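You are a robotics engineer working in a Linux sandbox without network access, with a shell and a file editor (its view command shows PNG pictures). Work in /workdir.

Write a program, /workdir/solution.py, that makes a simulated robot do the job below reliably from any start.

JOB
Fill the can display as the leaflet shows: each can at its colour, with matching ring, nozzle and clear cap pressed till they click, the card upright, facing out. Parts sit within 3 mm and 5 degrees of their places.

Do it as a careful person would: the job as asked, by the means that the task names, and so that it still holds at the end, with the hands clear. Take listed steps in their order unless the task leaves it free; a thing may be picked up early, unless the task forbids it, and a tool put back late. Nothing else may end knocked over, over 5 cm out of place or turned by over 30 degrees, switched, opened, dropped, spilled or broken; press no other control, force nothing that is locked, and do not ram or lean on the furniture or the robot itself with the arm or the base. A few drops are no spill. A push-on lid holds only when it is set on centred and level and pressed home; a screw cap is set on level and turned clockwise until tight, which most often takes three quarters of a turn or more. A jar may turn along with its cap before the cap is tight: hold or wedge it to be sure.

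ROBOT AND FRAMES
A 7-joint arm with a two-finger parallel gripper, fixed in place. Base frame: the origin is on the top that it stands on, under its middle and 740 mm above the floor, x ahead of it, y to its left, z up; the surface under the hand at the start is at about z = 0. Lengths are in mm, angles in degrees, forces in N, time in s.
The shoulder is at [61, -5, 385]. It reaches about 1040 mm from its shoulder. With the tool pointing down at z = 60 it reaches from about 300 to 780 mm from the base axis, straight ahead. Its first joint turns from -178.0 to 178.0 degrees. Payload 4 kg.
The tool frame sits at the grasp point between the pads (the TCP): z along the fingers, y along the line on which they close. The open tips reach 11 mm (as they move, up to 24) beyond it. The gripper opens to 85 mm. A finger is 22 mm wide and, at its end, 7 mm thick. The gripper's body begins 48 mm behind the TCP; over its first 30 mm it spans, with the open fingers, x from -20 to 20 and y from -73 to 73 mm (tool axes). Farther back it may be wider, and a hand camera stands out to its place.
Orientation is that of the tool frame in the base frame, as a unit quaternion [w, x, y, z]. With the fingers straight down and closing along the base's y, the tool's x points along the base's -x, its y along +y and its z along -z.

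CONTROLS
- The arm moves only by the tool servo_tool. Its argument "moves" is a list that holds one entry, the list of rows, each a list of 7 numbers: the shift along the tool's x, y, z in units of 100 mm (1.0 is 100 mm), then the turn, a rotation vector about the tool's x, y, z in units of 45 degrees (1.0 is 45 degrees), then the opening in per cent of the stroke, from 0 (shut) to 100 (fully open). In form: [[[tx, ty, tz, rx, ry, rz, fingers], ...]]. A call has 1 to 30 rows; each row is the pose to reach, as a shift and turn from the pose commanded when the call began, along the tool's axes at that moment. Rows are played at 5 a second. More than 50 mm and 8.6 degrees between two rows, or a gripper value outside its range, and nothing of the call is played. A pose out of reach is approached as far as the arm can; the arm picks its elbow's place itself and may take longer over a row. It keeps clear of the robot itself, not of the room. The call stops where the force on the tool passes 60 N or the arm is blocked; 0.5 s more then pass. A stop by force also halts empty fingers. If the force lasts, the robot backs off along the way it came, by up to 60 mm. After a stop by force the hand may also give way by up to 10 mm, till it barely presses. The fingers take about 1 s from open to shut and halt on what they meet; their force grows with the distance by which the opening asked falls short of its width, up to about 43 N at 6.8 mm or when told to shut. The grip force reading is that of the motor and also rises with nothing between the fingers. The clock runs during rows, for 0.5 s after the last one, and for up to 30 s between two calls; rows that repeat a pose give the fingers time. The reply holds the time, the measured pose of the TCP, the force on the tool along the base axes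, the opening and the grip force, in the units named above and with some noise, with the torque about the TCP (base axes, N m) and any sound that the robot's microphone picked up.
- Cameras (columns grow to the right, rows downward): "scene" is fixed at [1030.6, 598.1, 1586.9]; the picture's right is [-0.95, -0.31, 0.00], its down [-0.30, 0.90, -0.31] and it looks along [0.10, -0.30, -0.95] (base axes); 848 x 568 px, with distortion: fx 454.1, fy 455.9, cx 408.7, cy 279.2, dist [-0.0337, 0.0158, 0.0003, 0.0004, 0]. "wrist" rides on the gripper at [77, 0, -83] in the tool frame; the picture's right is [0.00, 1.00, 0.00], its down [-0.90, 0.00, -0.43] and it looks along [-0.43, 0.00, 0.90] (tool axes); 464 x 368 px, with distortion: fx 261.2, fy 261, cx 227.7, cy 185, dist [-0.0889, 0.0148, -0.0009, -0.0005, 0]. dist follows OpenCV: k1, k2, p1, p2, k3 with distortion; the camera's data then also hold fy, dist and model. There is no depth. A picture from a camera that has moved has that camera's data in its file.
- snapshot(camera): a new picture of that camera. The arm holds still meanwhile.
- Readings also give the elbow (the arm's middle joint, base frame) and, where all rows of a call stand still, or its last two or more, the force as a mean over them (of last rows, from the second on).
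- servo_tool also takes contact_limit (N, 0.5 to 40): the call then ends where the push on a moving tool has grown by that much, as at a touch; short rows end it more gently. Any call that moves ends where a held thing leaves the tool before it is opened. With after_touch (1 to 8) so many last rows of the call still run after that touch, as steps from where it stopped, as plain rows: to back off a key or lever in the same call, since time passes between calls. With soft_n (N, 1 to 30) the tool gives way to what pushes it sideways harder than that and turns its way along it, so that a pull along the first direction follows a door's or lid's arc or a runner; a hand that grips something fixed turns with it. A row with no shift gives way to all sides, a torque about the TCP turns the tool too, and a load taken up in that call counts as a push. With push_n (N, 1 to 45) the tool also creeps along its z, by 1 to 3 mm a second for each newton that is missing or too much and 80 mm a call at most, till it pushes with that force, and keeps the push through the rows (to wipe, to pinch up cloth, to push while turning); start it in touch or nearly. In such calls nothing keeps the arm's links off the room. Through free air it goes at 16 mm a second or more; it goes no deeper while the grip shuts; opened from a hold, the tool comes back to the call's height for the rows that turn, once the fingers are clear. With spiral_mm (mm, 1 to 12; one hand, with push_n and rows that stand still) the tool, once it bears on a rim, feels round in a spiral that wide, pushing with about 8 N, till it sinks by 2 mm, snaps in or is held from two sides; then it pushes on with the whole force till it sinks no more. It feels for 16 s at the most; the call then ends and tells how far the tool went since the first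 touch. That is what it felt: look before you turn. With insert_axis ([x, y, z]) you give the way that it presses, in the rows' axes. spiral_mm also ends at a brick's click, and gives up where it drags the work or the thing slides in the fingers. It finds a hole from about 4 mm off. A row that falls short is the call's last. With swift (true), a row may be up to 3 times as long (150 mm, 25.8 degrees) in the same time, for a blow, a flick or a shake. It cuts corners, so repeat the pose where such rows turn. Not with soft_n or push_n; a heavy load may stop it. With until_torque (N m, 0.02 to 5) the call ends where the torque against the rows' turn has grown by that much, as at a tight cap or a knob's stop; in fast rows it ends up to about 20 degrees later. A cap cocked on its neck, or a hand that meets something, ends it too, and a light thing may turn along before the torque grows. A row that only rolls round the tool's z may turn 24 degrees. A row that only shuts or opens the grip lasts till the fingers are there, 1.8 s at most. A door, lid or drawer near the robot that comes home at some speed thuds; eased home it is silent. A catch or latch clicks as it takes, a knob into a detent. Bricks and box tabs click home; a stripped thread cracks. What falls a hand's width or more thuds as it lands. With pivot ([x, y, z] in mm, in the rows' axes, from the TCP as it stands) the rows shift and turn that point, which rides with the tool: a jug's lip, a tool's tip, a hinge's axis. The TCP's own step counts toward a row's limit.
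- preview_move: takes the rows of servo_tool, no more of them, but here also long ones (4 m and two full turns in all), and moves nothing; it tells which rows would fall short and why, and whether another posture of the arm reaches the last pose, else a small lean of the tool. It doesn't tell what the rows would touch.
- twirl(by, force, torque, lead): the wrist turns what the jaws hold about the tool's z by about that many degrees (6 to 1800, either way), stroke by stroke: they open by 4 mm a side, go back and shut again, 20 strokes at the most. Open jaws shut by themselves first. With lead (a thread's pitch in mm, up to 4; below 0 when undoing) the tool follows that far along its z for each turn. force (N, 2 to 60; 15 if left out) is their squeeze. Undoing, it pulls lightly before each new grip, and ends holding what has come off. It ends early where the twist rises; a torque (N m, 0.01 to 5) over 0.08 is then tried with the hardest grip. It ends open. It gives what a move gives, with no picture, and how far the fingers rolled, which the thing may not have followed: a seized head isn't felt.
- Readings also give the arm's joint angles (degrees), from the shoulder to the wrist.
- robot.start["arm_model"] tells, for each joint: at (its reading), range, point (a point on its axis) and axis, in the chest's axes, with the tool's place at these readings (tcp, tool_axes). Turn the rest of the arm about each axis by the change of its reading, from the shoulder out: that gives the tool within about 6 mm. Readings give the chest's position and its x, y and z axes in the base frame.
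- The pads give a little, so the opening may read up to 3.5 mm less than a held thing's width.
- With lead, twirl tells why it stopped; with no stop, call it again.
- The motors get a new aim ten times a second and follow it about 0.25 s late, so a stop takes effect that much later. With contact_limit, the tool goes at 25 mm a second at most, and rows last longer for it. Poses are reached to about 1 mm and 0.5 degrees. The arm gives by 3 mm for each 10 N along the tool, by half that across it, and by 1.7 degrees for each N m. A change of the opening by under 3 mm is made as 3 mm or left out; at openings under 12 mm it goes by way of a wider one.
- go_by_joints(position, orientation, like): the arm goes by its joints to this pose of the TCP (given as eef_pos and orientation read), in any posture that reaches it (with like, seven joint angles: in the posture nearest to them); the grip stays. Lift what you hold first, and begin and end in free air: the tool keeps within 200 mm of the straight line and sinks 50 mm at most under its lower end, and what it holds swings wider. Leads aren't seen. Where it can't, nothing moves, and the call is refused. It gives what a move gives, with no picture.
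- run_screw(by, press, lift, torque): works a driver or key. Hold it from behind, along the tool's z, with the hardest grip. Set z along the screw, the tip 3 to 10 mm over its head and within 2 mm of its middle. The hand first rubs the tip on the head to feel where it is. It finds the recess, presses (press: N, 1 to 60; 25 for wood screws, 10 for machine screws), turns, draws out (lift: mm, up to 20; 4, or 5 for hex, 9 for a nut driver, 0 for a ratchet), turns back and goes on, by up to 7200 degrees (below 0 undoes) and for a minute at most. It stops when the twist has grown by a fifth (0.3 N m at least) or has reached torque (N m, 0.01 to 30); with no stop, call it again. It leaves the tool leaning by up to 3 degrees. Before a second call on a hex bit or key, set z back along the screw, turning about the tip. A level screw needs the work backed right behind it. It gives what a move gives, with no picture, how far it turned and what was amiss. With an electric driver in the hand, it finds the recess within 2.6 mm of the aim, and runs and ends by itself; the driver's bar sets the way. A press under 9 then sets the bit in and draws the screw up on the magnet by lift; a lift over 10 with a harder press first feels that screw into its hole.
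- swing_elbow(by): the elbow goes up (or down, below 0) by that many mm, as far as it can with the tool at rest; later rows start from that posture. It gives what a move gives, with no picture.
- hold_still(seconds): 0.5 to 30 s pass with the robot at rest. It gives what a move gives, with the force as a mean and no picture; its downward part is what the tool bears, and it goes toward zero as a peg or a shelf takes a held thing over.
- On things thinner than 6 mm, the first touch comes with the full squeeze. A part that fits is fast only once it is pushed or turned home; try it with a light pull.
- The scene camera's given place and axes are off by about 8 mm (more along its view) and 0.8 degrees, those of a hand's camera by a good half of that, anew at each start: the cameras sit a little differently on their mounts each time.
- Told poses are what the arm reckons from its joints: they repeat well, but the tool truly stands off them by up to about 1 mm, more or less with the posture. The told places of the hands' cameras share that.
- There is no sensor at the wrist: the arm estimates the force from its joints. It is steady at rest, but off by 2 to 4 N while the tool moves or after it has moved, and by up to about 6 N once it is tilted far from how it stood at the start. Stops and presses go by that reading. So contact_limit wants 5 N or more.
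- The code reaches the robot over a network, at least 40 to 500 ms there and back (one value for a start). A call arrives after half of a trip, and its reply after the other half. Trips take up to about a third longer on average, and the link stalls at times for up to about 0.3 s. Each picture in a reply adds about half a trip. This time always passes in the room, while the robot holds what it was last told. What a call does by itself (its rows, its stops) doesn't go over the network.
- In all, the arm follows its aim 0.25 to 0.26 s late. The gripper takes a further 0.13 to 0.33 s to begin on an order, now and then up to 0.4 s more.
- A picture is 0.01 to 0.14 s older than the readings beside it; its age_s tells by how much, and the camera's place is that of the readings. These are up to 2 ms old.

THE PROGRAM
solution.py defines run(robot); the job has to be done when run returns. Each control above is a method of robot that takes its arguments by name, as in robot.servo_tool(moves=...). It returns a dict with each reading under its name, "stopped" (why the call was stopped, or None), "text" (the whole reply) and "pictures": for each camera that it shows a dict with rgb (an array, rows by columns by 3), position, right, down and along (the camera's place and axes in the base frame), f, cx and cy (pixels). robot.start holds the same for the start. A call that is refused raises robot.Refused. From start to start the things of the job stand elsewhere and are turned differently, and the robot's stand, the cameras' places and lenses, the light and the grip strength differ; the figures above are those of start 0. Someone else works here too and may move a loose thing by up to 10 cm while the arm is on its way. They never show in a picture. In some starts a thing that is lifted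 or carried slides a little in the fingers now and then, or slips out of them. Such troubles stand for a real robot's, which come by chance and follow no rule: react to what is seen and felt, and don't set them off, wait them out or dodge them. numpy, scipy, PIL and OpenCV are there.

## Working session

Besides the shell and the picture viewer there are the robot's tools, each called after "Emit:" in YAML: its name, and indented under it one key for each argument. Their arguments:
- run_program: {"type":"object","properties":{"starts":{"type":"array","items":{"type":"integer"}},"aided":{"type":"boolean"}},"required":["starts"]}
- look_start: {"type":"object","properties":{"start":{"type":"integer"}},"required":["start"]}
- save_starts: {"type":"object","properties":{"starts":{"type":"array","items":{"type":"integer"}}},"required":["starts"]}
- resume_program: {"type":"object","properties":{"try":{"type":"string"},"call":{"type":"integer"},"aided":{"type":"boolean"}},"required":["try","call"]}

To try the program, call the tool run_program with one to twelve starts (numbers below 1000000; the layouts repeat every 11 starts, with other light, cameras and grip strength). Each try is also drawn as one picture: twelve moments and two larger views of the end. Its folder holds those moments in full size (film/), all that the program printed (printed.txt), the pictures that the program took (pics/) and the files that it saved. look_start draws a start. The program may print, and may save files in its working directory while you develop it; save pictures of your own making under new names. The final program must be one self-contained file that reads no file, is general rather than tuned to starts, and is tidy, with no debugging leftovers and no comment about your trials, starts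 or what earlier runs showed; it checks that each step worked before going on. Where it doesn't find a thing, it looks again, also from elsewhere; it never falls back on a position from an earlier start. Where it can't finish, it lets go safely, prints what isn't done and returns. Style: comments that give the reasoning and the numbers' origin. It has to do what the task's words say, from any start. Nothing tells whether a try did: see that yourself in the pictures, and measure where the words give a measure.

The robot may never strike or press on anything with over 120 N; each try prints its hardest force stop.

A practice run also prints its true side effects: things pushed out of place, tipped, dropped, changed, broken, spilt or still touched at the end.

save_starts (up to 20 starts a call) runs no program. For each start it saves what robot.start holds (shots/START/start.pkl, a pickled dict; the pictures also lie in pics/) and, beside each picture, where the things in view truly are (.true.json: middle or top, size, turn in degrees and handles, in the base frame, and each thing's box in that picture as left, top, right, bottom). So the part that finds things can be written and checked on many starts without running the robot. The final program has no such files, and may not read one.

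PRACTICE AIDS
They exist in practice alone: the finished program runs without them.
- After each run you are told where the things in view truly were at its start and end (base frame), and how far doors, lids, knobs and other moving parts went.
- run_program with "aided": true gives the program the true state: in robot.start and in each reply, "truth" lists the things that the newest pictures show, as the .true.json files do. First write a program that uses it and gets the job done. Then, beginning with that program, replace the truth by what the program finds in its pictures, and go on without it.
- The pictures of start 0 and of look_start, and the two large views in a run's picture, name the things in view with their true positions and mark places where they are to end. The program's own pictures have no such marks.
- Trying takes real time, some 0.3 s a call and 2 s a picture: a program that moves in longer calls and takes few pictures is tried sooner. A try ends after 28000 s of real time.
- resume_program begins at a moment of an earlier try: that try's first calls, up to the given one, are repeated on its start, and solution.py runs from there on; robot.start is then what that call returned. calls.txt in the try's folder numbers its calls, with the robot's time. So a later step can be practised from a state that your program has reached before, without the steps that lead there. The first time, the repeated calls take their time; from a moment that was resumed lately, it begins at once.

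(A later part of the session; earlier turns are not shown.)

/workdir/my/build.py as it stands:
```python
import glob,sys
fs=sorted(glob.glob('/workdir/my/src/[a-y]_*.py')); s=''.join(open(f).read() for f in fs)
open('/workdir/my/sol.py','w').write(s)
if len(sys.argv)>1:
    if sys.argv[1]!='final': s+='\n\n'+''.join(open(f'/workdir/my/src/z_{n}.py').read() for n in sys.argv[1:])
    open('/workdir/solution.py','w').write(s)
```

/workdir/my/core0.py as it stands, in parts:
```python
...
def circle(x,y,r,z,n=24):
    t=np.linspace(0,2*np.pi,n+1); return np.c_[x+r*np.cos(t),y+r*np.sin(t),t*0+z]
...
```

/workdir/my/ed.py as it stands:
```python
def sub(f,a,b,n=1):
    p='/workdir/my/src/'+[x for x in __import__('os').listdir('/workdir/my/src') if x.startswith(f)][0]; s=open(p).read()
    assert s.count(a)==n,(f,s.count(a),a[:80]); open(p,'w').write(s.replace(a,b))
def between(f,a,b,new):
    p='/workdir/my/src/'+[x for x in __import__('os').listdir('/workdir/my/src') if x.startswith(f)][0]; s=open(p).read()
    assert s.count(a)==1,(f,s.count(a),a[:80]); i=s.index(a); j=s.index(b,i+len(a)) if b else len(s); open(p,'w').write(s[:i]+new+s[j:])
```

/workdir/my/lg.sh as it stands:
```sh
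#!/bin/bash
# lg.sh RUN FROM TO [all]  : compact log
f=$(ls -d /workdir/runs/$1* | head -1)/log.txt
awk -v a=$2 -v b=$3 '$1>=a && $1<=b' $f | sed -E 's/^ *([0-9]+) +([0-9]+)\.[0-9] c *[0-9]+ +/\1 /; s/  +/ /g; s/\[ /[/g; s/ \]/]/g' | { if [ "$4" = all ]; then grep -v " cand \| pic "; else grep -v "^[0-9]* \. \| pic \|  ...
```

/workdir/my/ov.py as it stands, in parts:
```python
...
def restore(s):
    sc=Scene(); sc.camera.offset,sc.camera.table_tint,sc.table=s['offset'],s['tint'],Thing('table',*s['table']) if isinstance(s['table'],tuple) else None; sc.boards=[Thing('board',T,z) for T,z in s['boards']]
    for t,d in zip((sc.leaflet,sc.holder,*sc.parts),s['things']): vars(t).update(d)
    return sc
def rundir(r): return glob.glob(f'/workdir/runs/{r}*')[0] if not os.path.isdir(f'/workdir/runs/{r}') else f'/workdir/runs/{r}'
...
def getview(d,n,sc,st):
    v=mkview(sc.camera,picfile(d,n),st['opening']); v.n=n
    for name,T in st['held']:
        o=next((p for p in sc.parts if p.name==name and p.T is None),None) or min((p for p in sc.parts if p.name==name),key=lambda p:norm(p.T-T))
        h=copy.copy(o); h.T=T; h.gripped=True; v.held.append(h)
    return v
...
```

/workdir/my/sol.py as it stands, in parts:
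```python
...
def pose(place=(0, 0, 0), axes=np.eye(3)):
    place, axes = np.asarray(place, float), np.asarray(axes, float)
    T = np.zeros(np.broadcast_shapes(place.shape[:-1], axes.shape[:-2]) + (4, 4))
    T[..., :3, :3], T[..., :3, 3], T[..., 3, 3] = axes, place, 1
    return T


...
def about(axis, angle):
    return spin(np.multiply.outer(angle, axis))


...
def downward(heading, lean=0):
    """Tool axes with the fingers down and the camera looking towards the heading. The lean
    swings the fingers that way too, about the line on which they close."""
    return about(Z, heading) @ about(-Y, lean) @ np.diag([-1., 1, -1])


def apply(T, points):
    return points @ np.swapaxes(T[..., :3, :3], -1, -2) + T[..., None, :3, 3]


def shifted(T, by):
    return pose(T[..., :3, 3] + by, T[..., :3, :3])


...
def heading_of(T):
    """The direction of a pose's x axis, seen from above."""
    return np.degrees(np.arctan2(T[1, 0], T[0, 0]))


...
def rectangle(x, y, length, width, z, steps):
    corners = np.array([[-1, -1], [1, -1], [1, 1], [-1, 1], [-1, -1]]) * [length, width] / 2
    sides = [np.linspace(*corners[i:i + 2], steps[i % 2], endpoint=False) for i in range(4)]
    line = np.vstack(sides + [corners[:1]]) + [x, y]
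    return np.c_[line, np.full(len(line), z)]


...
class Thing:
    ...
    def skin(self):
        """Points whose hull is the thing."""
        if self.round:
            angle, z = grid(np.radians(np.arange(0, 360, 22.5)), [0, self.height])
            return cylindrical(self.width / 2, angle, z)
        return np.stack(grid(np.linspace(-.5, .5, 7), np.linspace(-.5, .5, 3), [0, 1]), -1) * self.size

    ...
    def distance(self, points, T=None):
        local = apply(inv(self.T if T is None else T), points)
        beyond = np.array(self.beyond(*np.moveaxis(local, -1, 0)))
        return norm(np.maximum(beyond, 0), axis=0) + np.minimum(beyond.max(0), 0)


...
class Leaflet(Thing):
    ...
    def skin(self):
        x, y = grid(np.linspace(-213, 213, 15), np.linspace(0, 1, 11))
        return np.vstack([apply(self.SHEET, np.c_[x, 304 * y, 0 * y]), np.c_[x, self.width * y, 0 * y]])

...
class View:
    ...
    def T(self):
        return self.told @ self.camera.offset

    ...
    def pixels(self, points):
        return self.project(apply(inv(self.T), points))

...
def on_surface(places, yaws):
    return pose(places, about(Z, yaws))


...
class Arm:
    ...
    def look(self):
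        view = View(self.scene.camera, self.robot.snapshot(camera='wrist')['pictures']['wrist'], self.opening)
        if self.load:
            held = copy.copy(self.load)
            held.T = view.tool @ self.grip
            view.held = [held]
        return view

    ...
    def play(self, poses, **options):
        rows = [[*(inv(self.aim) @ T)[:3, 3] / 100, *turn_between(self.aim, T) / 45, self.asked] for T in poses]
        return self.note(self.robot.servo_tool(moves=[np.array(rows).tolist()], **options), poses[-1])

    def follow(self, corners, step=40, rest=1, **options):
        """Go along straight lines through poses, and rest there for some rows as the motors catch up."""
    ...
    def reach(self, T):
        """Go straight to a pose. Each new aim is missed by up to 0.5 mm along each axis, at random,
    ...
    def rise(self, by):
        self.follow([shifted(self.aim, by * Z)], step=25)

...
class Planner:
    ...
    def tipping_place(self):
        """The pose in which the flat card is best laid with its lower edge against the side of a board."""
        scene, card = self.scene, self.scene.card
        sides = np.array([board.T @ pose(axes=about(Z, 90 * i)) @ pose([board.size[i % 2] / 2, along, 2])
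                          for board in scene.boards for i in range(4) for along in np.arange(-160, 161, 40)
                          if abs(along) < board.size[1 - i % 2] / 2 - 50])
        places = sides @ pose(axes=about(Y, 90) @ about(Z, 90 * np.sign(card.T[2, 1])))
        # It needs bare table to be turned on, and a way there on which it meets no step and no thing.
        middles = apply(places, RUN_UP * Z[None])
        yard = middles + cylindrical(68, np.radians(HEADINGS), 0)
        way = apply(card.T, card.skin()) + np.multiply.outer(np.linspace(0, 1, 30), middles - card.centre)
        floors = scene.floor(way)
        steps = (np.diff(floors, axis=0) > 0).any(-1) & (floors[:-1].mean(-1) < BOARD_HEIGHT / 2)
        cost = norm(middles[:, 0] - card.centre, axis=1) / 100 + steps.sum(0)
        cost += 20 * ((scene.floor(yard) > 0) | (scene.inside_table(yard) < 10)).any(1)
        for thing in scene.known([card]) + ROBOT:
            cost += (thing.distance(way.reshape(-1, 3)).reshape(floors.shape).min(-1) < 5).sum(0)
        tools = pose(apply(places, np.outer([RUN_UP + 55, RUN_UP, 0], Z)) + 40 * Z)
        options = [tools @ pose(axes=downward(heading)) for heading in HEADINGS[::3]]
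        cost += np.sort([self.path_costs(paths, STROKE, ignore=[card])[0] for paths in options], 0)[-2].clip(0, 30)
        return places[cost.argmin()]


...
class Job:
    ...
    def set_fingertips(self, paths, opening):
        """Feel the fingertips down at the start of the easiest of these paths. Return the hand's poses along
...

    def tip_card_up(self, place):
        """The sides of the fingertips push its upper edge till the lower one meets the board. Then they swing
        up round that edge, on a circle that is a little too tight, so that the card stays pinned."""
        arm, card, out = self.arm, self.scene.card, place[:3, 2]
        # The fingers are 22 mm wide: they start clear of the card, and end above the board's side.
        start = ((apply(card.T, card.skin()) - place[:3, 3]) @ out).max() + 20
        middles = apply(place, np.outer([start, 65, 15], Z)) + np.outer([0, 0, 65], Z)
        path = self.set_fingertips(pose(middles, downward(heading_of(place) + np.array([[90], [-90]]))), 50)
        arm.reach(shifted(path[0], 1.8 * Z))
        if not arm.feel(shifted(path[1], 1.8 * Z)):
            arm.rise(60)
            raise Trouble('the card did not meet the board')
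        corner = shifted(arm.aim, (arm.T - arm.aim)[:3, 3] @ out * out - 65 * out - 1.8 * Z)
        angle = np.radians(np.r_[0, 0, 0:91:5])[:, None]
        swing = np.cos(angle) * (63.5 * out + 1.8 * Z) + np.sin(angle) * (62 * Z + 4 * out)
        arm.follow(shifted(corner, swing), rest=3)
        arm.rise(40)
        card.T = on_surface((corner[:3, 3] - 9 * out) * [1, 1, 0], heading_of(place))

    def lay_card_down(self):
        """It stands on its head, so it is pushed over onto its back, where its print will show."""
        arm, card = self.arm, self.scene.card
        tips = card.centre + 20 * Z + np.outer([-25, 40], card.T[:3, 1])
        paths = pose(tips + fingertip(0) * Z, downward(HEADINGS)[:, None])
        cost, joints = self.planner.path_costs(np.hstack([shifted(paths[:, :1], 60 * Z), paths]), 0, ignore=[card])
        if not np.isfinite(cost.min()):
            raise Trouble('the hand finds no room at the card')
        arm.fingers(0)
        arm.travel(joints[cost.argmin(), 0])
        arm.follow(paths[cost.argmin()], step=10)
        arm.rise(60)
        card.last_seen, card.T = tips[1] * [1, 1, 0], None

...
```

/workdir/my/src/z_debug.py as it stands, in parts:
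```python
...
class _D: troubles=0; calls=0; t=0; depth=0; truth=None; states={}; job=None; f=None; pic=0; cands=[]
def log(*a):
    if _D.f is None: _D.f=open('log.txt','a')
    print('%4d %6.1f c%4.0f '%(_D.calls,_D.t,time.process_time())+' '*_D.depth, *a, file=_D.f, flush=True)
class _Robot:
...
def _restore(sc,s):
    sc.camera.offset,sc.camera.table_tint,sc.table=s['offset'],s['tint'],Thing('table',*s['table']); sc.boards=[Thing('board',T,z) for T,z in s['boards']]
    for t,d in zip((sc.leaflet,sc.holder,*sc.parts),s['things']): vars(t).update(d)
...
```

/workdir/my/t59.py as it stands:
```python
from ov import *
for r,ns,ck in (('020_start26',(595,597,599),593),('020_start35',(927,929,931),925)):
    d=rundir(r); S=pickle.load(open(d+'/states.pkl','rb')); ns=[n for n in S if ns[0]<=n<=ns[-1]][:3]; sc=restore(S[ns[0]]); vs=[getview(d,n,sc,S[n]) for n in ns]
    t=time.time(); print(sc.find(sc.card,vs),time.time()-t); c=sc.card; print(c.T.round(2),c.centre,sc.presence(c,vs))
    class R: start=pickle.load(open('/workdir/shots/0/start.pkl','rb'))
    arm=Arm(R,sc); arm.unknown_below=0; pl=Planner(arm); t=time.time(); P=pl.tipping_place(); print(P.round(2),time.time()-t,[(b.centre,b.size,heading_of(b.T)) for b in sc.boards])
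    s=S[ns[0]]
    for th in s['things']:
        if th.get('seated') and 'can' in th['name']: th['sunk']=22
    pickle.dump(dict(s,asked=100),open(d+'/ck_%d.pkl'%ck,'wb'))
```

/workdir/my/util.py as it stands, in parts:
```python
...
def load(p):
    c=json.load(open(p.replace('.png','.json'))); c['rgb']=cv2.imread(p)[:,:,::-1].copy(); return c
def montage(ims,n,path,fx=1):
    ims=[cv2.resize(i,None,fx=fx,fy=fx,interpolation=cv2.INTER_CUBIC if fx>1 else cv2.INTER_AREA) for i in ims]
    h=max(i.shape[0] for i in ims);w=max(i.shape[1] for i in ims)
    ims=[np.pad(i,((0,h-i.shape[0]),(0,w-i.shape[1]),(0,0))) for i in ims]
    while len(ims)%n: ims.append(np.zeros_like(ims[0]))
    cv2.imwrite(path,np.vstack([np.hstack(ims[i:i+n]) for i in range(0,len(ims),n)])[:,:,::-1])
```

View /workdir/my/a.png

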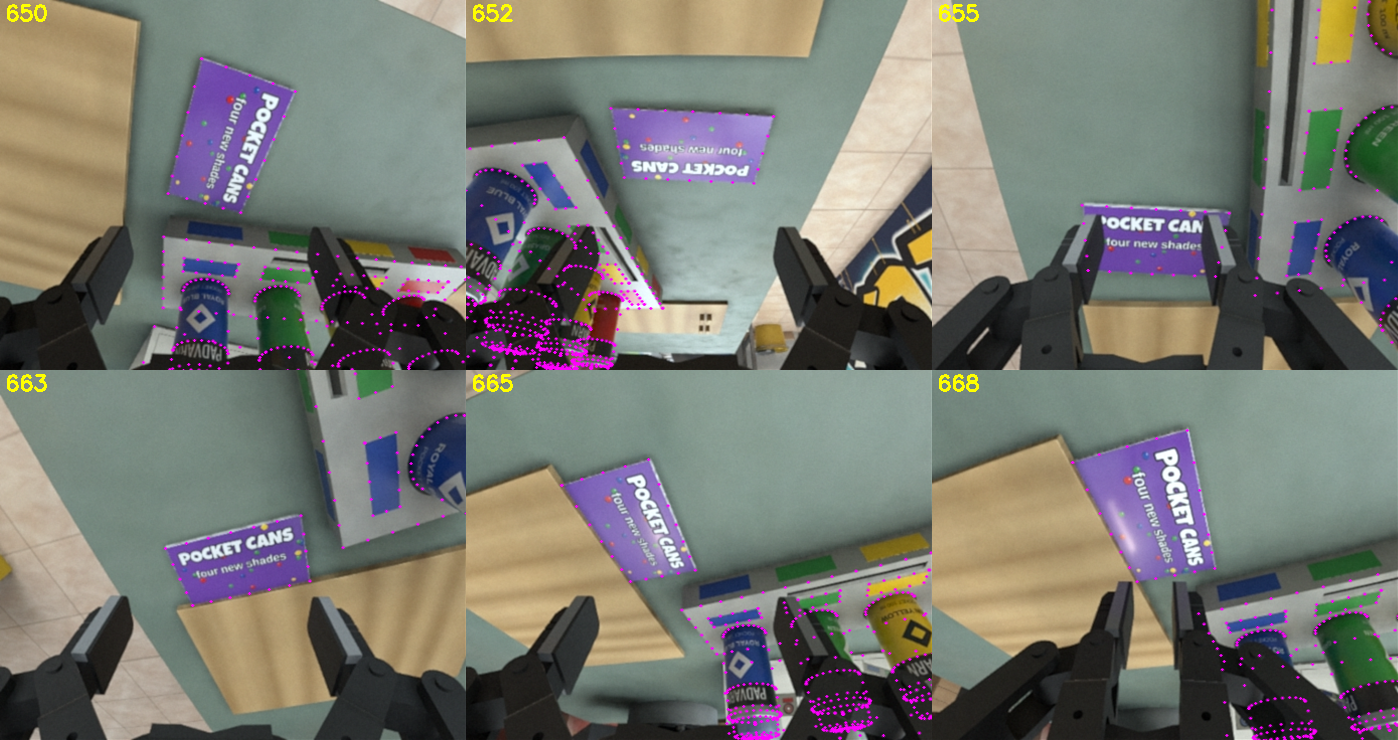

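```bash
cd /workdir/my; cat > t60.py <<'EOF'
from ov import *
d=rundir('021_start26'); S=pickle.load(open(d+'/states.pkl','rb')); ims=[]
ns=sorted(S); print(ns[-6:])
for n in (650,652,663,665,ns[-4],ns[-2]):
    st=S[n]; sc=restore(st); v=getview(d,n,sc,st)
    im=np.ascontiguousarray(v.rgb.copy())
    b=sc.boards[0]
    for z in (0,8):
      for p in v.pixels(apply(b.T,rectangle(0,0,b.size[0],b.size[1],z,(40,30)))):
        if abs(p).max()<1000: cv2.circle(im,p.round().astype(int),1,(255,0,255) if z else (0,0,255),-1)
    ims.append(im)
montage(ims,3,'a.png')
EOF
python t60.py; ./lg.sh 021_start26 680 900 all | grep -A1 "servo 1[5-9] T"
```

```text
[871, 873, 876, 883, 885, 888]
684 . servo 19 T [549.3 258.2 22.7] F [-0.9 -1.2 -1.7] op 50.5 g 0.2 q 
685 . servo 4 [549.3 258.1 82.6] F [0.4 -1. -0.4] op 50.5 g 0.1 q 
--
731 . servo 19 T [549.3 257.9 22.8] F [-0.7 -0.8 -0.9] op 50.5 g 0.1 q 
732 . servo 4 [549.4 258. 82.7] F [-0.5 -1. -0.7] op 50.5 g 0.1 q 
--
778 . servo 19 T [549.4 258.3 22.2] F [-0.6 -2.7 -1.1] op 50.5 g 0.0 q 
779 . servo 4 [549.2 257.9 83.] F [0. -1.8 -2.1] op 50.5 g 0.1 q 
--
812 . servo 19 T [549.3 258.1 23.] F [1. -1.3 -1.4] op 49.6 g 0.0 q 
813 . servo 4 [549.3 258. 82.9] F [0. -0.8 -2.2] op 49.6 g 0.0 q 
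--
858 . servo 19 T [549.3 258.3 22.7] F [0.3 -1.7 -2.4] op 50.5 g 0.1 q 
859 . servo 4 [549.1 258.1 82.9] F [0.1 -0.2 -2.] op 50.5 g 0.2 q 
--
892 . servo 19 T [549.4 258.5 22.7] F [0. -1.3 -1.] op 50.5 g 0.0 q 
893 . servo 4 [549.4 258.3 82.3] F [-0.8 -0.6 -0.9] op 50.5 g 0.2 q 
```

View /workdir/my/a.png

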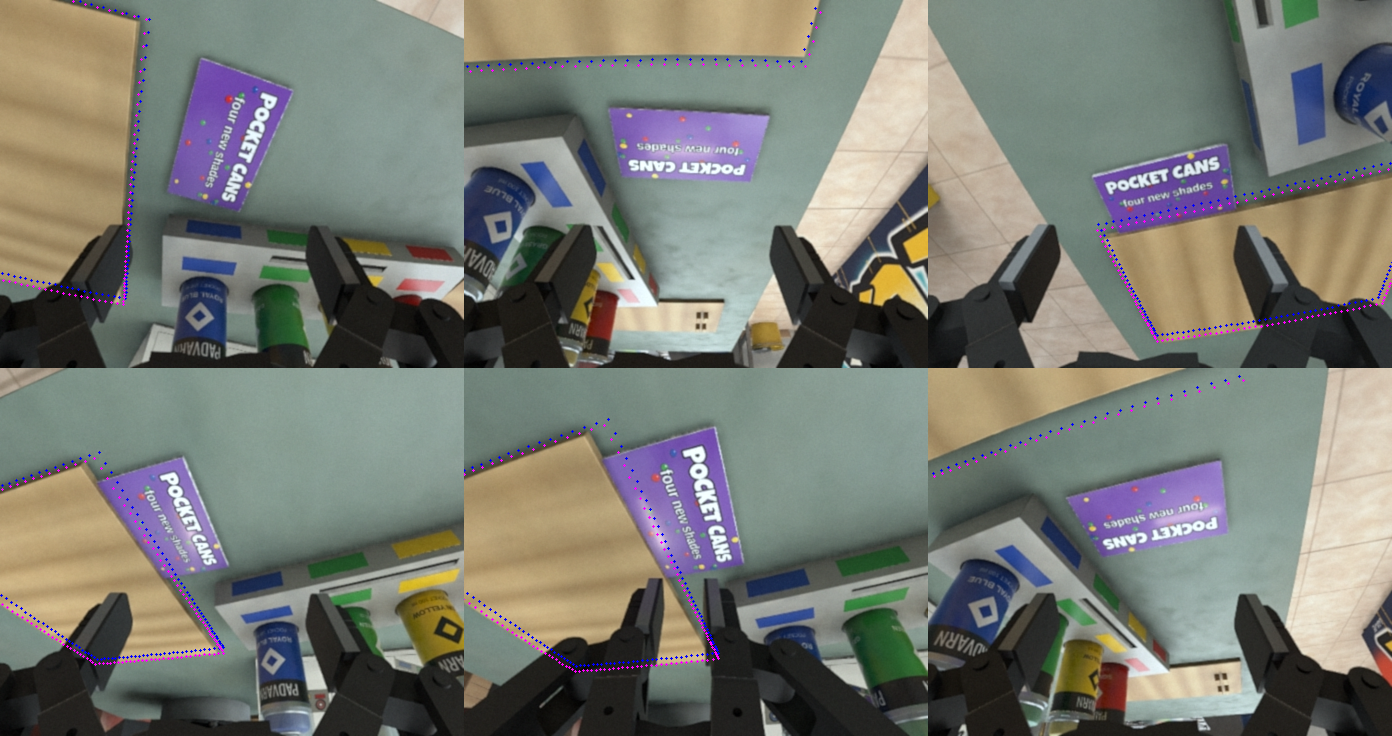

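```bash
cd /workdir/my; cat > e21.py <<'EOF'
from ed import *
between('h_',"    def tip_card_up(self, place):","    def lay_card_down",'''    def tip_card_up(self, place):
        """The sides of the fingertips push its upper edge till the lower one meets the board, and then swing
        up round that. The board is loose, and gives way too easily to be felt. So it is pushed back a little,
        first to be sure of meeting it, then through the flatter half of the swing, to keep the card pinned."""
        arm, card, out = self.arm, self.scene.card, place[:3, 2]
        clear = ((apply(card.T, card.skin()) - place[:3, 3]) @ out).max() + 9
        angle = np.radians(np.arange(0, 91, 10))
        give = np.interp(angle, [0, np.pi / 4], [6, 13])
        # The fingers bear 1.5 mm above the card's underside, and press it by as much.
        across = np.r_[clear, 63.5 * np.cos(angle) + 2.5 * np.sin(angle) - give]
        up = np.r_[0, 63.5 * np.sin(angle) + 1.5 * np.cos(angle)]
        tips = place[:3, 3] + np.outer(across + 11, out) + np.outer(up, Z)
        path = self.set_fingertips(pose(tips, downward(heading_of(place) + np.array([[90], [-90]]))), 50)
        arm.reach(shifted(path[0], 1.5 * Z))
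        arm.follow(path[1:2], step=8, rest=0)
        arm.follow(path[2:], rest=2)
        arm.rise(40)
        board = min(self.scene.boards, key=lambda board: board.distance(place[None, :3, 3])[0])
        board.T = shifted(board.T, -(give[-1] - 2) * out)
        card.T = on_surface((place[:3, 3] - (give[-1] - 2) * out) * [1, 1, 0], heading_of(place))

''')
sub('g_',"""        sides = np.array([board.T @ pose(axes=about(Z, 90 * i)) @ pose([board.size[i % 2] / 2, along, 2])
                          for board in scene.boards for i in range(4) for along in np.arange(-160, 161, 40)
                          if abs(along) < board.size[1 - i % 2] / 2 - 50])
""","""        # Near the middle of a side, a push doesn't turn the board.
        sides = np.array([board.T @ pose(axes=about(Z, 90 * i)) @ pose([board.size[i % 2] / 2, along, 2])
                          for board in scene.boards for i in range(4) for along in (0, -35, 35)])
""")
EOF
python e21.py; python build.py debug; python t59.py
```

```text
True 1.4719116687774658
[[  0.7  -0.   -0.8 408.2]
 [  0.8  -0.    0.7 335.1]
 [ -0.   -1.   -0.   10. ]
 [  0.    0.    0.    1. ]] [383.7 356.4  10. ] (np.float32(1.0), np.float32(3.0))
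[[  0.7  -0.   -0.7 317.9]
 [  0.7   0.    0.7 426.1]
 [ -0.   -1.    0.    2. ]
 [  0.    0.    0.    1. ]] 0.0406489372253418 [(array([370. , 324.5,   4. ]), array([302.1, 217.3,   8. ]), np.float64(45.00000000000001)), (array([784.8, -73.8,   4. ]), array([253.3, 187.6,   8. ]), np.float64(45.00000000000001))]
True 1.5037815570831299
[[  0.5   0.   -0.9 534.9]
 [  0.9   0.    0.5 323.3]
 [  0.   -1.    0.   10. ]
 [  0.    0.    0.    1. ]] [506.3 338.9  10. ] (np.float32(1.0), np.float32(3.0))
[[  0.7  -0.    0.7 521.1]
 [ -0.7   0.    0.7 384.1]
 [ -0.   -1.    0.    2. ]
 [  0.    0.    0.    1. ]] 0.03790736198425293 [(array([439. , 252.5,   4. ]), array([302.1, 217.3,   8. ]), np.float64(45.00000000000001)), (array([ 826.8, -132.9,    4. ]), array([254.8, 186. ,   8. ]), np.float64(41.28470993041993))]
```

Emit:
resume_program:
  try: "020_start26"
  call: 593
  aided: true

```text
start 26: the program ran to its end; ended at 1189 s after 90 calls; force stops 0; side effects: none; picture: runs/022_start26/film.png
truly, at the start (base frame, mm): can display holder middle [557.0, 90.0, 15.0], turned 141.0 degrees; red pocket can middle [763.0, -201.0, 71.0], turned 144.0 degrees; yellow pocket can middle [820.0, -102.0, 71.0], turned -136.0 degrees; green pocket can middle [684.0, -85.0, 71.0], turned 131.0 degrees; blue pocket can middle [761.0, -42.0, 71.0], turned -136.0 degrees; display card middle [851.0, -13.0, 41.0], turned 134.0 degrees; red colour ring middle [456.0, 266.0, 14.0], turned -95.0 degrees; spray nozzle middle [380.0, 405.0, 16.0], turned -117.0 degrees; clear overcap middle [323.0, 421.0, 28.0], turned -65.0 degrees; yellow colour ring middle [337.0, 193.0, 14.0], turned 135.0 degrees; spray nozzle middle [365.0, 342.0, 16.0], turned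 5.0 degrees; clear overcap middle [351.0, 504.0, 20.0], turned -123.0 degrees; green colour ring middle [525.0, 340.0, 14.0], turned 41.0 degrees; spray nozzle middle [352.0, 280.0, 16.0], turned -172.0 degrees; clear overcap middle [204.0, 358.0, 20.0], turned 63.0 degrees; blue colour ring middle [390.0, 237.0, 14.0], turned -129.0 degrees
truly, at the end (base frame, mm): can display holder middle [557.0, 90.0, 15.0], turned 141.0 degrees; red pocket can middle [630.0, 9.0, 71.0], turned 166.0 degrees; yellow pocket can middle [574.0, 54.0, 71.0], turned -134.0 degrees; green pocket can middle [518.0, 99.0, 71.0], turned 155.0 degrees; blue pocket can middle [462.0, 144.0, 71.0], turned -120.0 degrees; display card middle [264.0, 482.0, 2.0], turned 45.0 degrees; red colour ring middle [630.0, 9.0, 118.0], turned -156.0 degrees; clear overcap middle [574.0, 54.0, 128.0], turned -115.0 degrees; yellow colour ring middle [574.0, 54.0, 118.0], turned 110.0 degrees; clear overcap middle [518.0, 99.0, 128.0], turned -180.0 degrees; green colour ring middle [518.0, 99.0, 118.0], turned 9.0 degrees; clear overcap middle [462.0, 144.0, 128.0], turned -11.0 degrees; blue colour ring middle [462.0, 144.0, 118.0], turned -111.0 degrees; clear overcap middle [630.0, 9.0, 128.0], turned -130.0 degrees; cap board middle [373.0, 319.0, 4.0], turned 135.0 degrees
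truly, parts that move: first print browser page turns from -55 (shut) to 55 (open) degrees: -44 at the start, -44 to -44 on the way, -44 at the end
the hand finds no room at the card; trying again
the hand finds no room at the card; trying again
the hand finds no room at the card; trying again
the hand finds no room at the card; trying again
the hand finds no room at the card; trying again
the hand finds no room at the card; trying again
the hand finds no room at the card; trying again
Stopped: the card could not be fitted.
Not done: card.
```

```bash
cd /workdir/my; ./lg.sh 022_start26 590 645 | cut -c1-150; python ov.py 022_start26 620-640 3
```

```text
593 #### PART card None
593 > pick card
594 > inspect card
599 find ['card None']
599 > search card
605 find ['card None']
609 find ['card [383.6 356.4 10.] t90 y49 ERR [0.6 0.4 -0.] tilt 90/90 dyaw0.1']
613 = card [383.2 355.6 10.] t90 y49 ERR [0.2 -0.4 0.] tilt 90/90 dyaw0.0 pres [1.0, 1.0]
613 > drag_card
616 place card [382.9 355.4 10.] t90 y49 ERR [-0.1 -0.6 0.] tilt 90/90 dyaw-0.0 pres 1.00 1.00
622 > inspect card
626 = card [272.2 475.8 2.] t90 y45 ERR [-0.8 -0.2 -0.] tilt 90/90 dyaw0.2 pres [1.0, 1.0]
626 > tip_card_up
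629 place card [272.6 475.8 2.] t90 y45 ERR [-0.4 -0.2 -0.] tilt 90/90 dyaw0.3 pres 1.00 1.00
636 > inspect card
640 = card [303.4 444.3 2.] t90 y45 ERR [-0.6 0.3 0.] tilt 90/90 dyaw-0.2 pres [1.0, 1.0]
640 > drag_card
643 place card [303.7 443.9 2.] t90 y45 ERR [-0.3 -0.1 0.] tilt 90/90 dyaw0.0 pres 1.00 1.00
```

View /workdir/my/a.png

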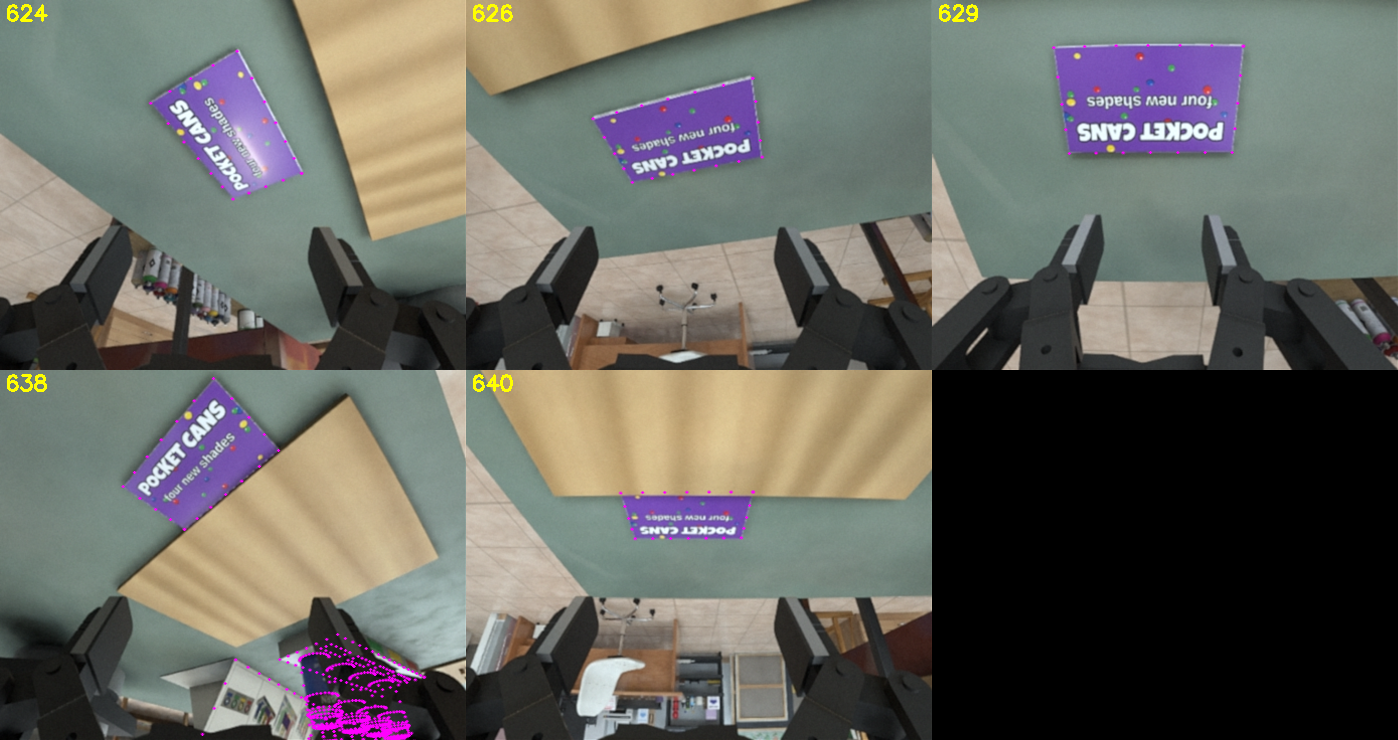

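```bash
cd /workdir/my; W=170 ./lg.sh 022_start26 626 660 all; ls ../runs/022_start26/film; sed -n 626,637p ../runs/022_start26/calls.txt
```

```text
626 = card [272.2 475.8 2.] t90 y45 ERR [-0.8 -0.2 -0.] tilt 90/90 dyaw0.2 pres [1.0, 1.0]
626 > tip_card_up
627 . servo 2 [272.6 463.4 105.2] F [-0.2 -0.6 -0.3] op 50.5 g 0.1 q 
628 . go_by [232.9 510.9 83.5] F [-0.4 -1.3 -1.8] op 50.5 g 0.0 q [72 54 1 87 -2 40 -115] 
629 place card [272.6 475.8 2.] t90 y45 ERR [-0.4 -0.2 -0.] tilt 90/90 dyaw0.3 pres 1.00 1.00
630 . servo 4 [233.2 511. 42.9] F [-0. -2.1 -1.] op 50.5 g 0.2 q 
631 . servo 11 T [233.2 511.1 21.] F [-1.6 -1.2 1.3] op 50.5 g 0.1 q stopped in row 9: the force on the tool changed by as much as was asked; the commanded pose now lies 
632 . servo 3 [233.2 511. 21.9] F [-1.8 -1.1 -0.1] op 50.5 g 0.1 q 
633 . servo 7 [269.3 474.7 22.7] F [-1. 1.7 -0.1] op 50.5 g 0.4 q 
634 . servo 11 [317.1 426.8 84.] F [-0.7 -0.8 -1.2] op 50.5 g 0.2 q 
635 . servo 3 [317.1 426.4 124.5] F [-0.8 -1.5 -0.6] op 50.5 g 0.2 q 
636 . servo 2 [317.1 426.4 124.4] F [-0.7 -1.2 -0.4] op 85.2 g 0.1 q 
636 > inspect card
637 . go_by [326. 439.6 135.8] F [-0.1 -0.9 -0.7] op 85.2 g 0.0 q [63 57 -1 69 10 72 22] 
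639 . go_by [354.8 388.6 129.4] F [-1.2 -2.3 0.8] op 85.2 g 0.1 q [33 50 0 97 -43 49 -45] 
640 = card [303.4 444.3 2.] t90 y45 ERR [-0.6 0.3 0.] tilt 90/90 dyaw-0.2 pres [1.0, 1.0]
640 > drag_card
641 . servo 2 [355.1 389. 129.] F [-1.4 -2.4 1.1] op 20.1 g 0.1 q 
642 . go_by [307.2 451.6 84.7] F [0. -1.9 -1.2] op 20.1 g 0.1 q [60 64 -1 66 0 71 -1] 
643 place card [303.7 443.9 2.] t90 y45 ERR [-0.3 -0.1 0.] tilt 90/90 dyaw0.0 pres 1.00 1.00
644 . servo 4 [307.2 450.9 44.8] F [-0.2 -1.1 -1.1] op 20.1 g 0.1 q 
645 . servo 11 T [308. 452. 30.5] F [0.1 -1.7 1.1] op 20.1 g 0.0 q stopped in row 7: the force on the tool changed by as much as was asked; the commanded pose now lies on
646 . servo 17 [263.9 483.1 28.7] F [0.2 -1.5 6.9] op 20.1 g 0.0 q 
647 . servo 4 [263. 481.4 83.9] F [0.1 -0.9 -2.] op 20.1 g 0.1 q 
648 . servo 2 [262.9 481.4 83.6] F [0.1 -0.9 -2.] op 84.9 g 0.1 q 
648 > inspect card
649 . go_by [283.1 485.9 105.] F [-0.7 -1. 0.1] op 84.9 g 0.0 q [58 60 1 69 -15 66 -34] 
651 . go_by [273. 462.8 105.2] F [-1.2 -0.4 -0.5] op 84.9 g 0.1 q [54 47 0 105 -45 27 -74] 
652 = card [263.5 482.1 2.] t90 y45 ERR [-0.5 0.1 -0.] tilt 90/90 dyaw0.5 pres [1.0, 1.0]
652 > tip_card_up
652 !! TROUBLE the hand finds no room at the card
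652 > pick card
653 . servo 2 [273. 462.9 105.3] F [-1.1 -0.4 -0.7] op 84.9 g 0.0 q 
653 > inspect card
654 . go_by [273.4 464.5 105.3] F [-0.5 0.1 -0.7] op 84.9 g 0.0 q [54 47 0 105 -45 27 -74] 
656 . go_by [283.6 488.2 105.4] F [-1.3 -0.8 -1.4] op 84.9 g 0.0 q [57 60 -1 69 -14 66 -35] 
657 = card [263.4 482. 2.] t90 y45 ERR [-0.6 -0. 0.] tilt 90/90 dyaw0.3 pres [1.0, 1.0]
657 > tip_card_up
657 !! TROUBLE the hand finds no room at the card
657 > pick card
658 . servo 2 [283.6 488.1 105.4] F [-1.4 -0.8 -1.3] op 84.9 g 0.1 q 
658 > inspect card
659 . go_by [282.9 486.7 105.] F [-1. -0.5 -1.6] op 84.9 g 0.1 q [57 60 -1 69 -14 66 -35] 
00_1041s.png
01_1041s.png
02_1096s.png
03_1096s.png
04_1096s.png
05_1096s.png
06_1155s.png
07_1155s.png
08_1155s.png
09_1155s.png
10_1189s.png
11_1189s.png
626 1104.6 s snapshot
627 1106.4 s servo_tool
628 1109.3 s go_by_joints
629 1109.4 s snapshot
630 1110.9 s servo_tool
631 1113.2 s servo_tool
632 1114.4 s servo_tool
633 1116.4 s servo_tool
634 1119.2 s servo_tool
635 1120.4 s servo_tool
636 1122.2 s servo_tool
637 1129.3 s go_by_joints
```

```bash
cd /workdir/my; cat src/z_exp1.py | head -30; python -c "import mujoco" ; cat > src/z_exp2.py <<'EOF'

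def run(robot):
    r=_Robot(robot); job=Job(r); arm=job.arm
    S=pickle.load(open('/workdir/runs/022_start26/states.pkl','rb')); _restore(job.scene,S[629]); arm.unknown_below=0; arm.asked=100*50/85
    _D.calls=632
    out=np.array([-1,1,0])/2**.5; base=shifted(arm.T,-.5*Z)
    origin=np.array([317.9,426.1,0])
    def tell(tag):
        arm.look(); tr=_D.truth
        if isinstance(tr,dict): tr=tr.get('things') or [t for v in tr.values() for t in (v['things'] if isinstance(v,dict) else v)]
        for t in tr:
            if 'card' in t['name'] or 'board' in t['name']: log('EXP',tag,'finger %.1f %.1f'%((arm.T[:3,3]-origin)@out-11,arm.T[2,3]-21),t['name'],'%.1f %.1f'%((t['centre']-origin)@out,t['centre'][2]),t.get('tilt'))
    def at(across,up):
        p=origin+out*(across+11); return pose([p[0],p[1],21+up],base[:3,:3])
    tell('start')
    arm.follow([at(57.5,1.5)],step=8); tell('met')
    for a in (3,6,10,15,20,30,40,50,60,70,80,90):
        t=np.radians(a); give=np.interp(a,[0,45],[6,13])
        arm.follow([at(63.5*np.cos(t)+2.5*np.sin(t)-give,63.5*np.sin(t)+1.5*np.cos(t))]); tell(a)
EOF
python build.py debug exp2
```

```text
def run(robot):
    import builtins
    f=open('log.txt','w'); P=lambda *a: builtins.print(*a,file=f,flush=True)
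    np.set_printoptions(suppress=True,precision=2,linewidth=200)
    arm=Arm(robot,Scene()); arm.unknown_below=0
    for place,head,lean in (([600,100,300],195,0),([450,300,250],240,0),([780,-50,300],170,20)):
        C=pose(place,downward(head,-lean)); q=easiest(C)[0]
        *xyz,w=Rotation.from_matrix(C[:3,:3]).as_quat().tolist()
        arm.note(robot.go_by_joints(position=place,orientation=[w,*xyz],like=q.tolist()))
        def rep(tag): P(tag,arm.T[:3,3]-C[:3,3],C[:3,:3]@turn_between(C,arm.T),arm.opening)
        rep('go')
        def mv(d,n=1,rest=2,op=100,**k):
            nonlocal C
            l=C[:3,:3].T@np.array(d,float)/100
            rows=[[*(l*min(i,n)/n),0,0,0,op] for i in range(1,n+rest+1)]
            arm.note(robot.servo_tool(moves=[np.array(rows).tolist()],**k)); C=shifted(C,np.array(d,float))
        for i in range(3): mv([0,0,0]); rep('zero')
        arm.note(robot.hold_still(seconds=2)); rep('hold')
        for i in range(4):
            mv([0,0,-16],4,contact_limit=7); rep('down')
            mv([0,0,16]); rep('  up')
        for d in ([1,0,0],[1,0,0],[-1,0,0],[0,1,0],[0,1,0],[0,-2,0]):
            mv(d); rep(str(d))
        mv([0,0,-16],8,6,contact_limit=7); rep('slow')
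        mv([0,0,16],1,10); rep('long rest')
    for op in (80,60,50,40,30,20,14,10,5,0): mv([0,0,0],op=op); P(op,arm.opening)
```

Emit:
resume_program:
  try: "022_start26"
  call: 632
  aided: true

```text
start 26: the program ran to its end; ended at 1131 s after 27 calls; force stops 0; side effects: none; picture: runs/023_start26/film.png
truly, at the start (base frame, mm): can display holder middle [557.0, 90.0, 15.0], turned 141.0 degrees; red pocket can middle [763.0, -201.0, 71.0], turned 144.0 degrees; yellow pocket can middle [820.0, -102.0, 71.0], turned -136.0 degrees; green pocket can middle [684.0, -85.0, 71.0], turned 131.0 degrees; blue pocket can middle [761.0, -42.0, 71.0], turned -136.0 degrees; display card middle [851.0, -13.0, 41.0], turned 134.0 degrees; red colour ring middle [456.0, 266.0, 14.0], turned -95.0 degrees; spray nozzle middle [380.0, 405.0, 16.0], turned -117.0 degrees; clear overcap middle [323.0, 421.0, 28.0], turned -65.0 degrees; yellow colour ring middle [337.0, 193.0, 14.0], turned 135.0 degrees; spray nozzle middle [365.0, 342.0, 16.0], turned 5.0 degrees; clear overcap middle [351.0, 504.0, 20.0], turned -123.0 degrees; green colour ring middle [525.0, 340.0, 14.0], turned 41.0 degrees; spray nozzle middle [352.0, 280.0, 16.0], turned -172.0 degrees; clear overcap middle [204.0, 358.0, 20.0], turned 63.0 degrees; blue colour ring middle [390.0, 237.0, 14.0], turned -129.0 degrees
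truly, at the end (base frame, mm): can display holder middle [557.0, 90.0, 15.0], turned 141.0 degrees; red pocket can middle [630.0, 9.0, 71.0], turned 166.0 degrees; yellow pocket can middle [574.0, 54.0, 71.0], turned -134.0 degrees; green pocket can middle [518.0, 99.0, 71.0], turned 155.0 degrees; blue pocket can middle [462.0, 144.0, 71.0], turned -120.0 degrees; display card middle [303.0, 446.0, 2.0], turned 45.0 degrees; red colour ring middle [630.0, 9.0, 118.0], turned -156.0 degrees; clear overcap middle [574.0, 54.0, 128.0], turned -115.0 degrees; yellow colour ring middle [574.0, 54.0, 118.0], turned 110.0 degrees; clear overcap middle [518.0, 99.0, 128.0], turned -180.0 degrees; green colour ring middle [518.0, 99.0, 118.0], turned 9.0 degrees; clear overcap middle [462.0, 144.0, 128.0], turned -11.0 degrees; blue colour ring middle [462.0, 144.0, 118.0], turned -111.0 degrees; clear overcap middle [630.0, 9.0, 128.0], turned -130.0 degrees; cap board middle [372.0, 321.0, 4.0], turned 135.0 degrees; label feeder middle [52.0, 328.0, -192.0], turned 135.0 degrees
```

```bash
cd /workdir/my; grep "EXP\|servo" ../runs/023_start26/log.txt | cut -c18-130; python - <<'EOF'
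import glob,cv2,numpy as np
fs=sorted(glob.glob('/workdir/runs/023_start26/pics/*wrist.png'),key=lambda f:int(f.split('/')[-1].split('_')[0]))[-14:]
ims=[cv2.resize(cv2.imread(f)[120:330,110:350],None,fx=1.9,fy=1.9,interpolation=cv2.INTER_CUBIC) for f in fs[:6]]
cv2.imwrite('a.png',np.vstack([np.hstack(ims[:3]),np.hstack(ims[3:])]))
EOF
```

```text
  EXP start finger 108.9 1.0 display card 67.0 2.0 90
  EXP start finger 108.9 1.0 cap board -106.9 4.0 0
  . servo 8  [268.3 474.9  23.3] F [-2.2 -0.6 -0.2] op 50.5 g 0.1 q   
  EXP met finger 58.6 2.3 display card 26.7 2.0 90
  EXP met finger 58.6 2.3 cap board -111.2 4.0 0
  . servo 2  [270.2 474.3  26.1] F [-1.1 -0.1 -1.1] op 50.5 g 0.5 q   
  EXP 3 finger 56.8 5.1 display card 24.6 3.0 87
  EXP 3 finger 56.8 5.1 cap board -112.6 4.0 0
  . servo 2  [270.2 473.6  29.2] F [-0.6 -1.1 -1.9] op 50.5 g 0.0 q   
  EXP 6 finger 56.3 8.2 display card 24.6 2.0 90
  EXP 6 finger 56.3 8.2 cap board -112.6 4.0 0
  . servo 2  [270.3 473.   34.2] F [-0.6 -1.3 -0.4] op 50.5 g 0.1 q   
  EXP 10 finger 55.8 13.2 display card 24.6 2.0 90
  EXP 10 finger 55.8 13.2 cap board -112.6 4.0 0
  . servo 2  [272.1 472.1  39.7] F [-2.  -0.2 -1.8] op 50.5 g 0.1 q   
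  EXP 15 finger 53.9 18.7 display card 24.6 2.0 90
  EXP 15 finger 53.9 18.7 cap board -112.6 4.0 0
  . servo 2  [273.  470.2  44.5] F [-0.8  0.2 -1.1] op 50.5 g 0.1 q   
  EXP 20 finger 51.9 23.5 display card 24.6 2.0 90
  EXP 20 finger 51.9 23.5 cap board -112.6 4.0 0
  . servo 2  [277.3 466.1  54.7] F [-0.8 -1.4 -0.9] op 50.5 g 0.1 q   
  EXP 30 finger 46.0 33.7 display card 24.6 2.0 90
  EXP 30 finger 46.0 33.7 cap board -112.6 4.0 0
  . servo 2  [282.8 460.4  63.6] F [-0.9 -0.8 -0.3] op 50.5 g 0.1 q   
  EXP 40 finger 38.1 42.6 display card 24.6 2.0 90
  EXP 40 finger 38.1 42.6 cap board -112.6 4.0 0
  . servo 2  [288.8 455.4  71. ] F [-1.  -0.7 -1.8] op 50.5 g 0.1 q   
  EXP 50 finger 30.3 50.0 display card 24.6 2.0 90
  EXP 50 finger 30.3 50.0 cap board -112.6 4.0 0
  . servo 2  [295.3 448.8  77.5] F [-0.1 -0.8 -1.6] op 50.5 g 0.0 q   
  EXP 60 finger 21.0 56.5 display card 24.6 2.0 90
  EXP 60 finger 21.0 56.5 cap board -112.6 4.0 0
  . servo 2  [301.9 441.7  81.6] F [-0.9 -1.  -1.5] op 50.5 g 0.0 q   
  EXP 70 finger 11.3 60.6 display card 24.6 2.0 90
  EXP 70 finger 11.3 60.6 cap board -112.6 4.0 0
  . servo 2  [309.  434.3  84. ] F [-1.1 -1.3 -1. ] op 50.5 g 0.0 q   
  EXP 80 finger 1.1 63.0 display card 24.6 2.0 90
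  EXP 80 finger 1.1 63.0 cap board -112.6 4.0 0
  . servo 2  [317.4 426.5  85.2] F [-1.4 -1.  -1.1] op 50.5 g 0.1 q   
  EXP 90 finger -10.4 64.2 display card 24.6 2.0 90
  EXP 90 finger -10.4 64.2 cap board -112.6 4.0 0
```

View /workdir/my/a.png

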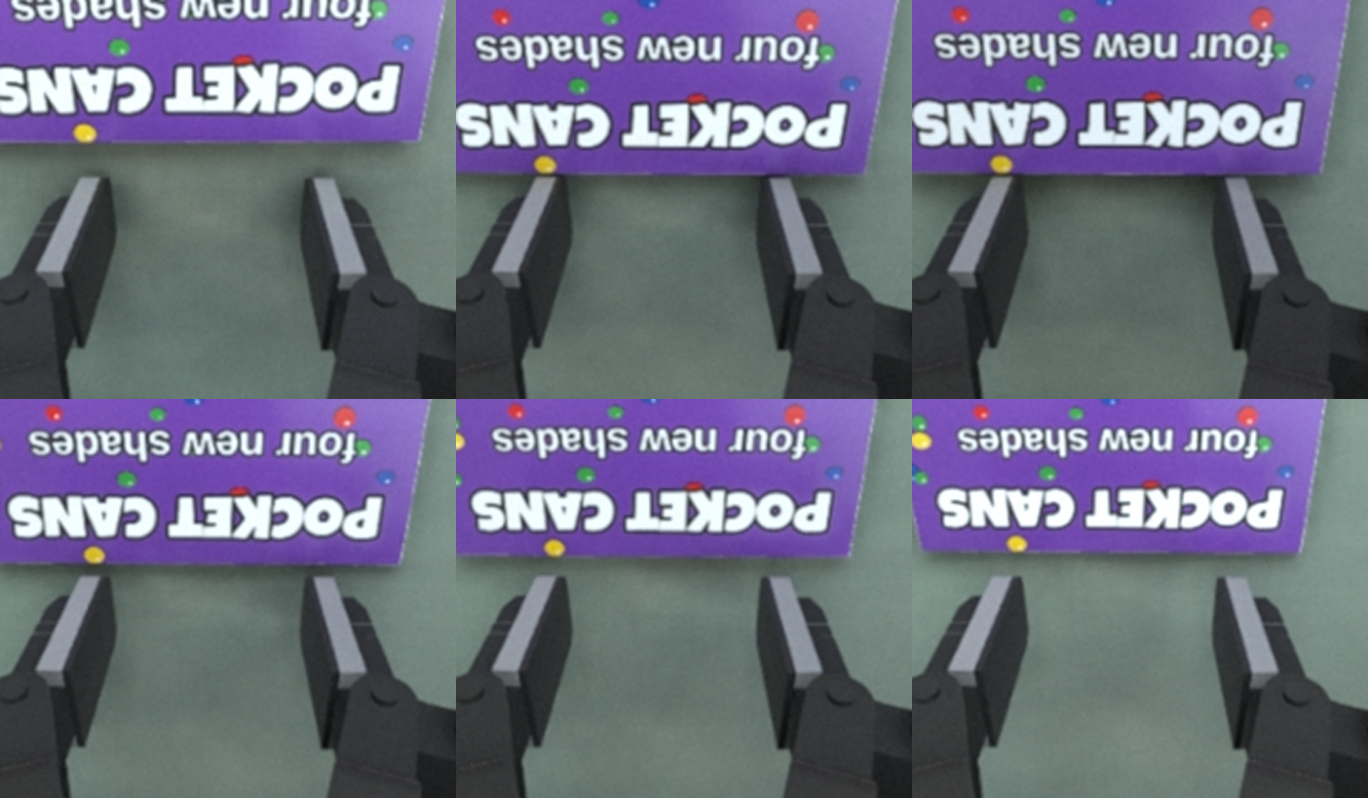

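```bash
cd /workdir/my; cat > src/z_exp2.py <<'EOF'

def run(robot):
    r=_Robot(robot); job=Job(r); arm=job.arm
    S=pickle.load(open('/workdir/runs/022_start26/states.pkl','rb')); _restore(job.scene,S[629]); arm.unknown_below=0; arm.asked=100*50/85
    _D.calls=632
    out=np.array([-1,1,0])/2**.5; base=arm.T
    origin=np.array([317.9,426.1,0])
    def tell(tag):
        arm.look(); tr=_D.truth; res={}
        if isinstance(tr,dict): tr=tr.get('things') or [t for v in tr.values() for t in (v['things'] if isinstance(v,dict) else v)]
        for t in tr:
            if 'card' in t['name'] or 'board' in t['name']: res[t['name'][-4:]]=((t['centre']-origin)@out,t['centre'][2],t.get('tilt'))
        print('EXP',tag,'finger %.1f %.1f'%((arm.T[:3,3]-origin)@out-11,arm.T[2,3]-21),{k:np.round(v,1).tolist() for k,v in res.items()}); return res
    def at(across,up):
        p=origin+out*(across+11); return pose([p[0],p[1],21+up],base[:3,:3])
    res=tell('start'); b0=res['oard'][0]
    for gives in ([4,8,12,16,19],[4,7,9,11,13],[4,8,12,16,19]):
        edge=res['oard'][0]-b0-2
        arm.follow([at(edge+100,arm.T[2,3]-21),at(edge+100,1.2)],rest=2)
        a=np.array([0,5,15,30,45,60,75,90]); t=np.radians(a); give=np.interp(a,[0,5,15,30,45],gives)
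        P=[at(edge+x,1.2) for x in (92,84,76,68)]+[at(edge+63.5*np.cos(t)+2.5*np.sin(t)-g,63.5*np.sin(t)+1.2*np.cos(t)) for t,g in zip(t,give)]
        arm.play(P+P[-1:]*2); res=tell(gives); arm.rise(20); res=tell('up')
        if res['card'][1]>20:
            c=res['card'][0]
            arm.follow([at(c-40,85),at(c-40,50),at(c+5,50),at(c+5,85)],step=10); res=tell('knocked')
EOF
python build.py debug exp2
```

```text
(no output)
```

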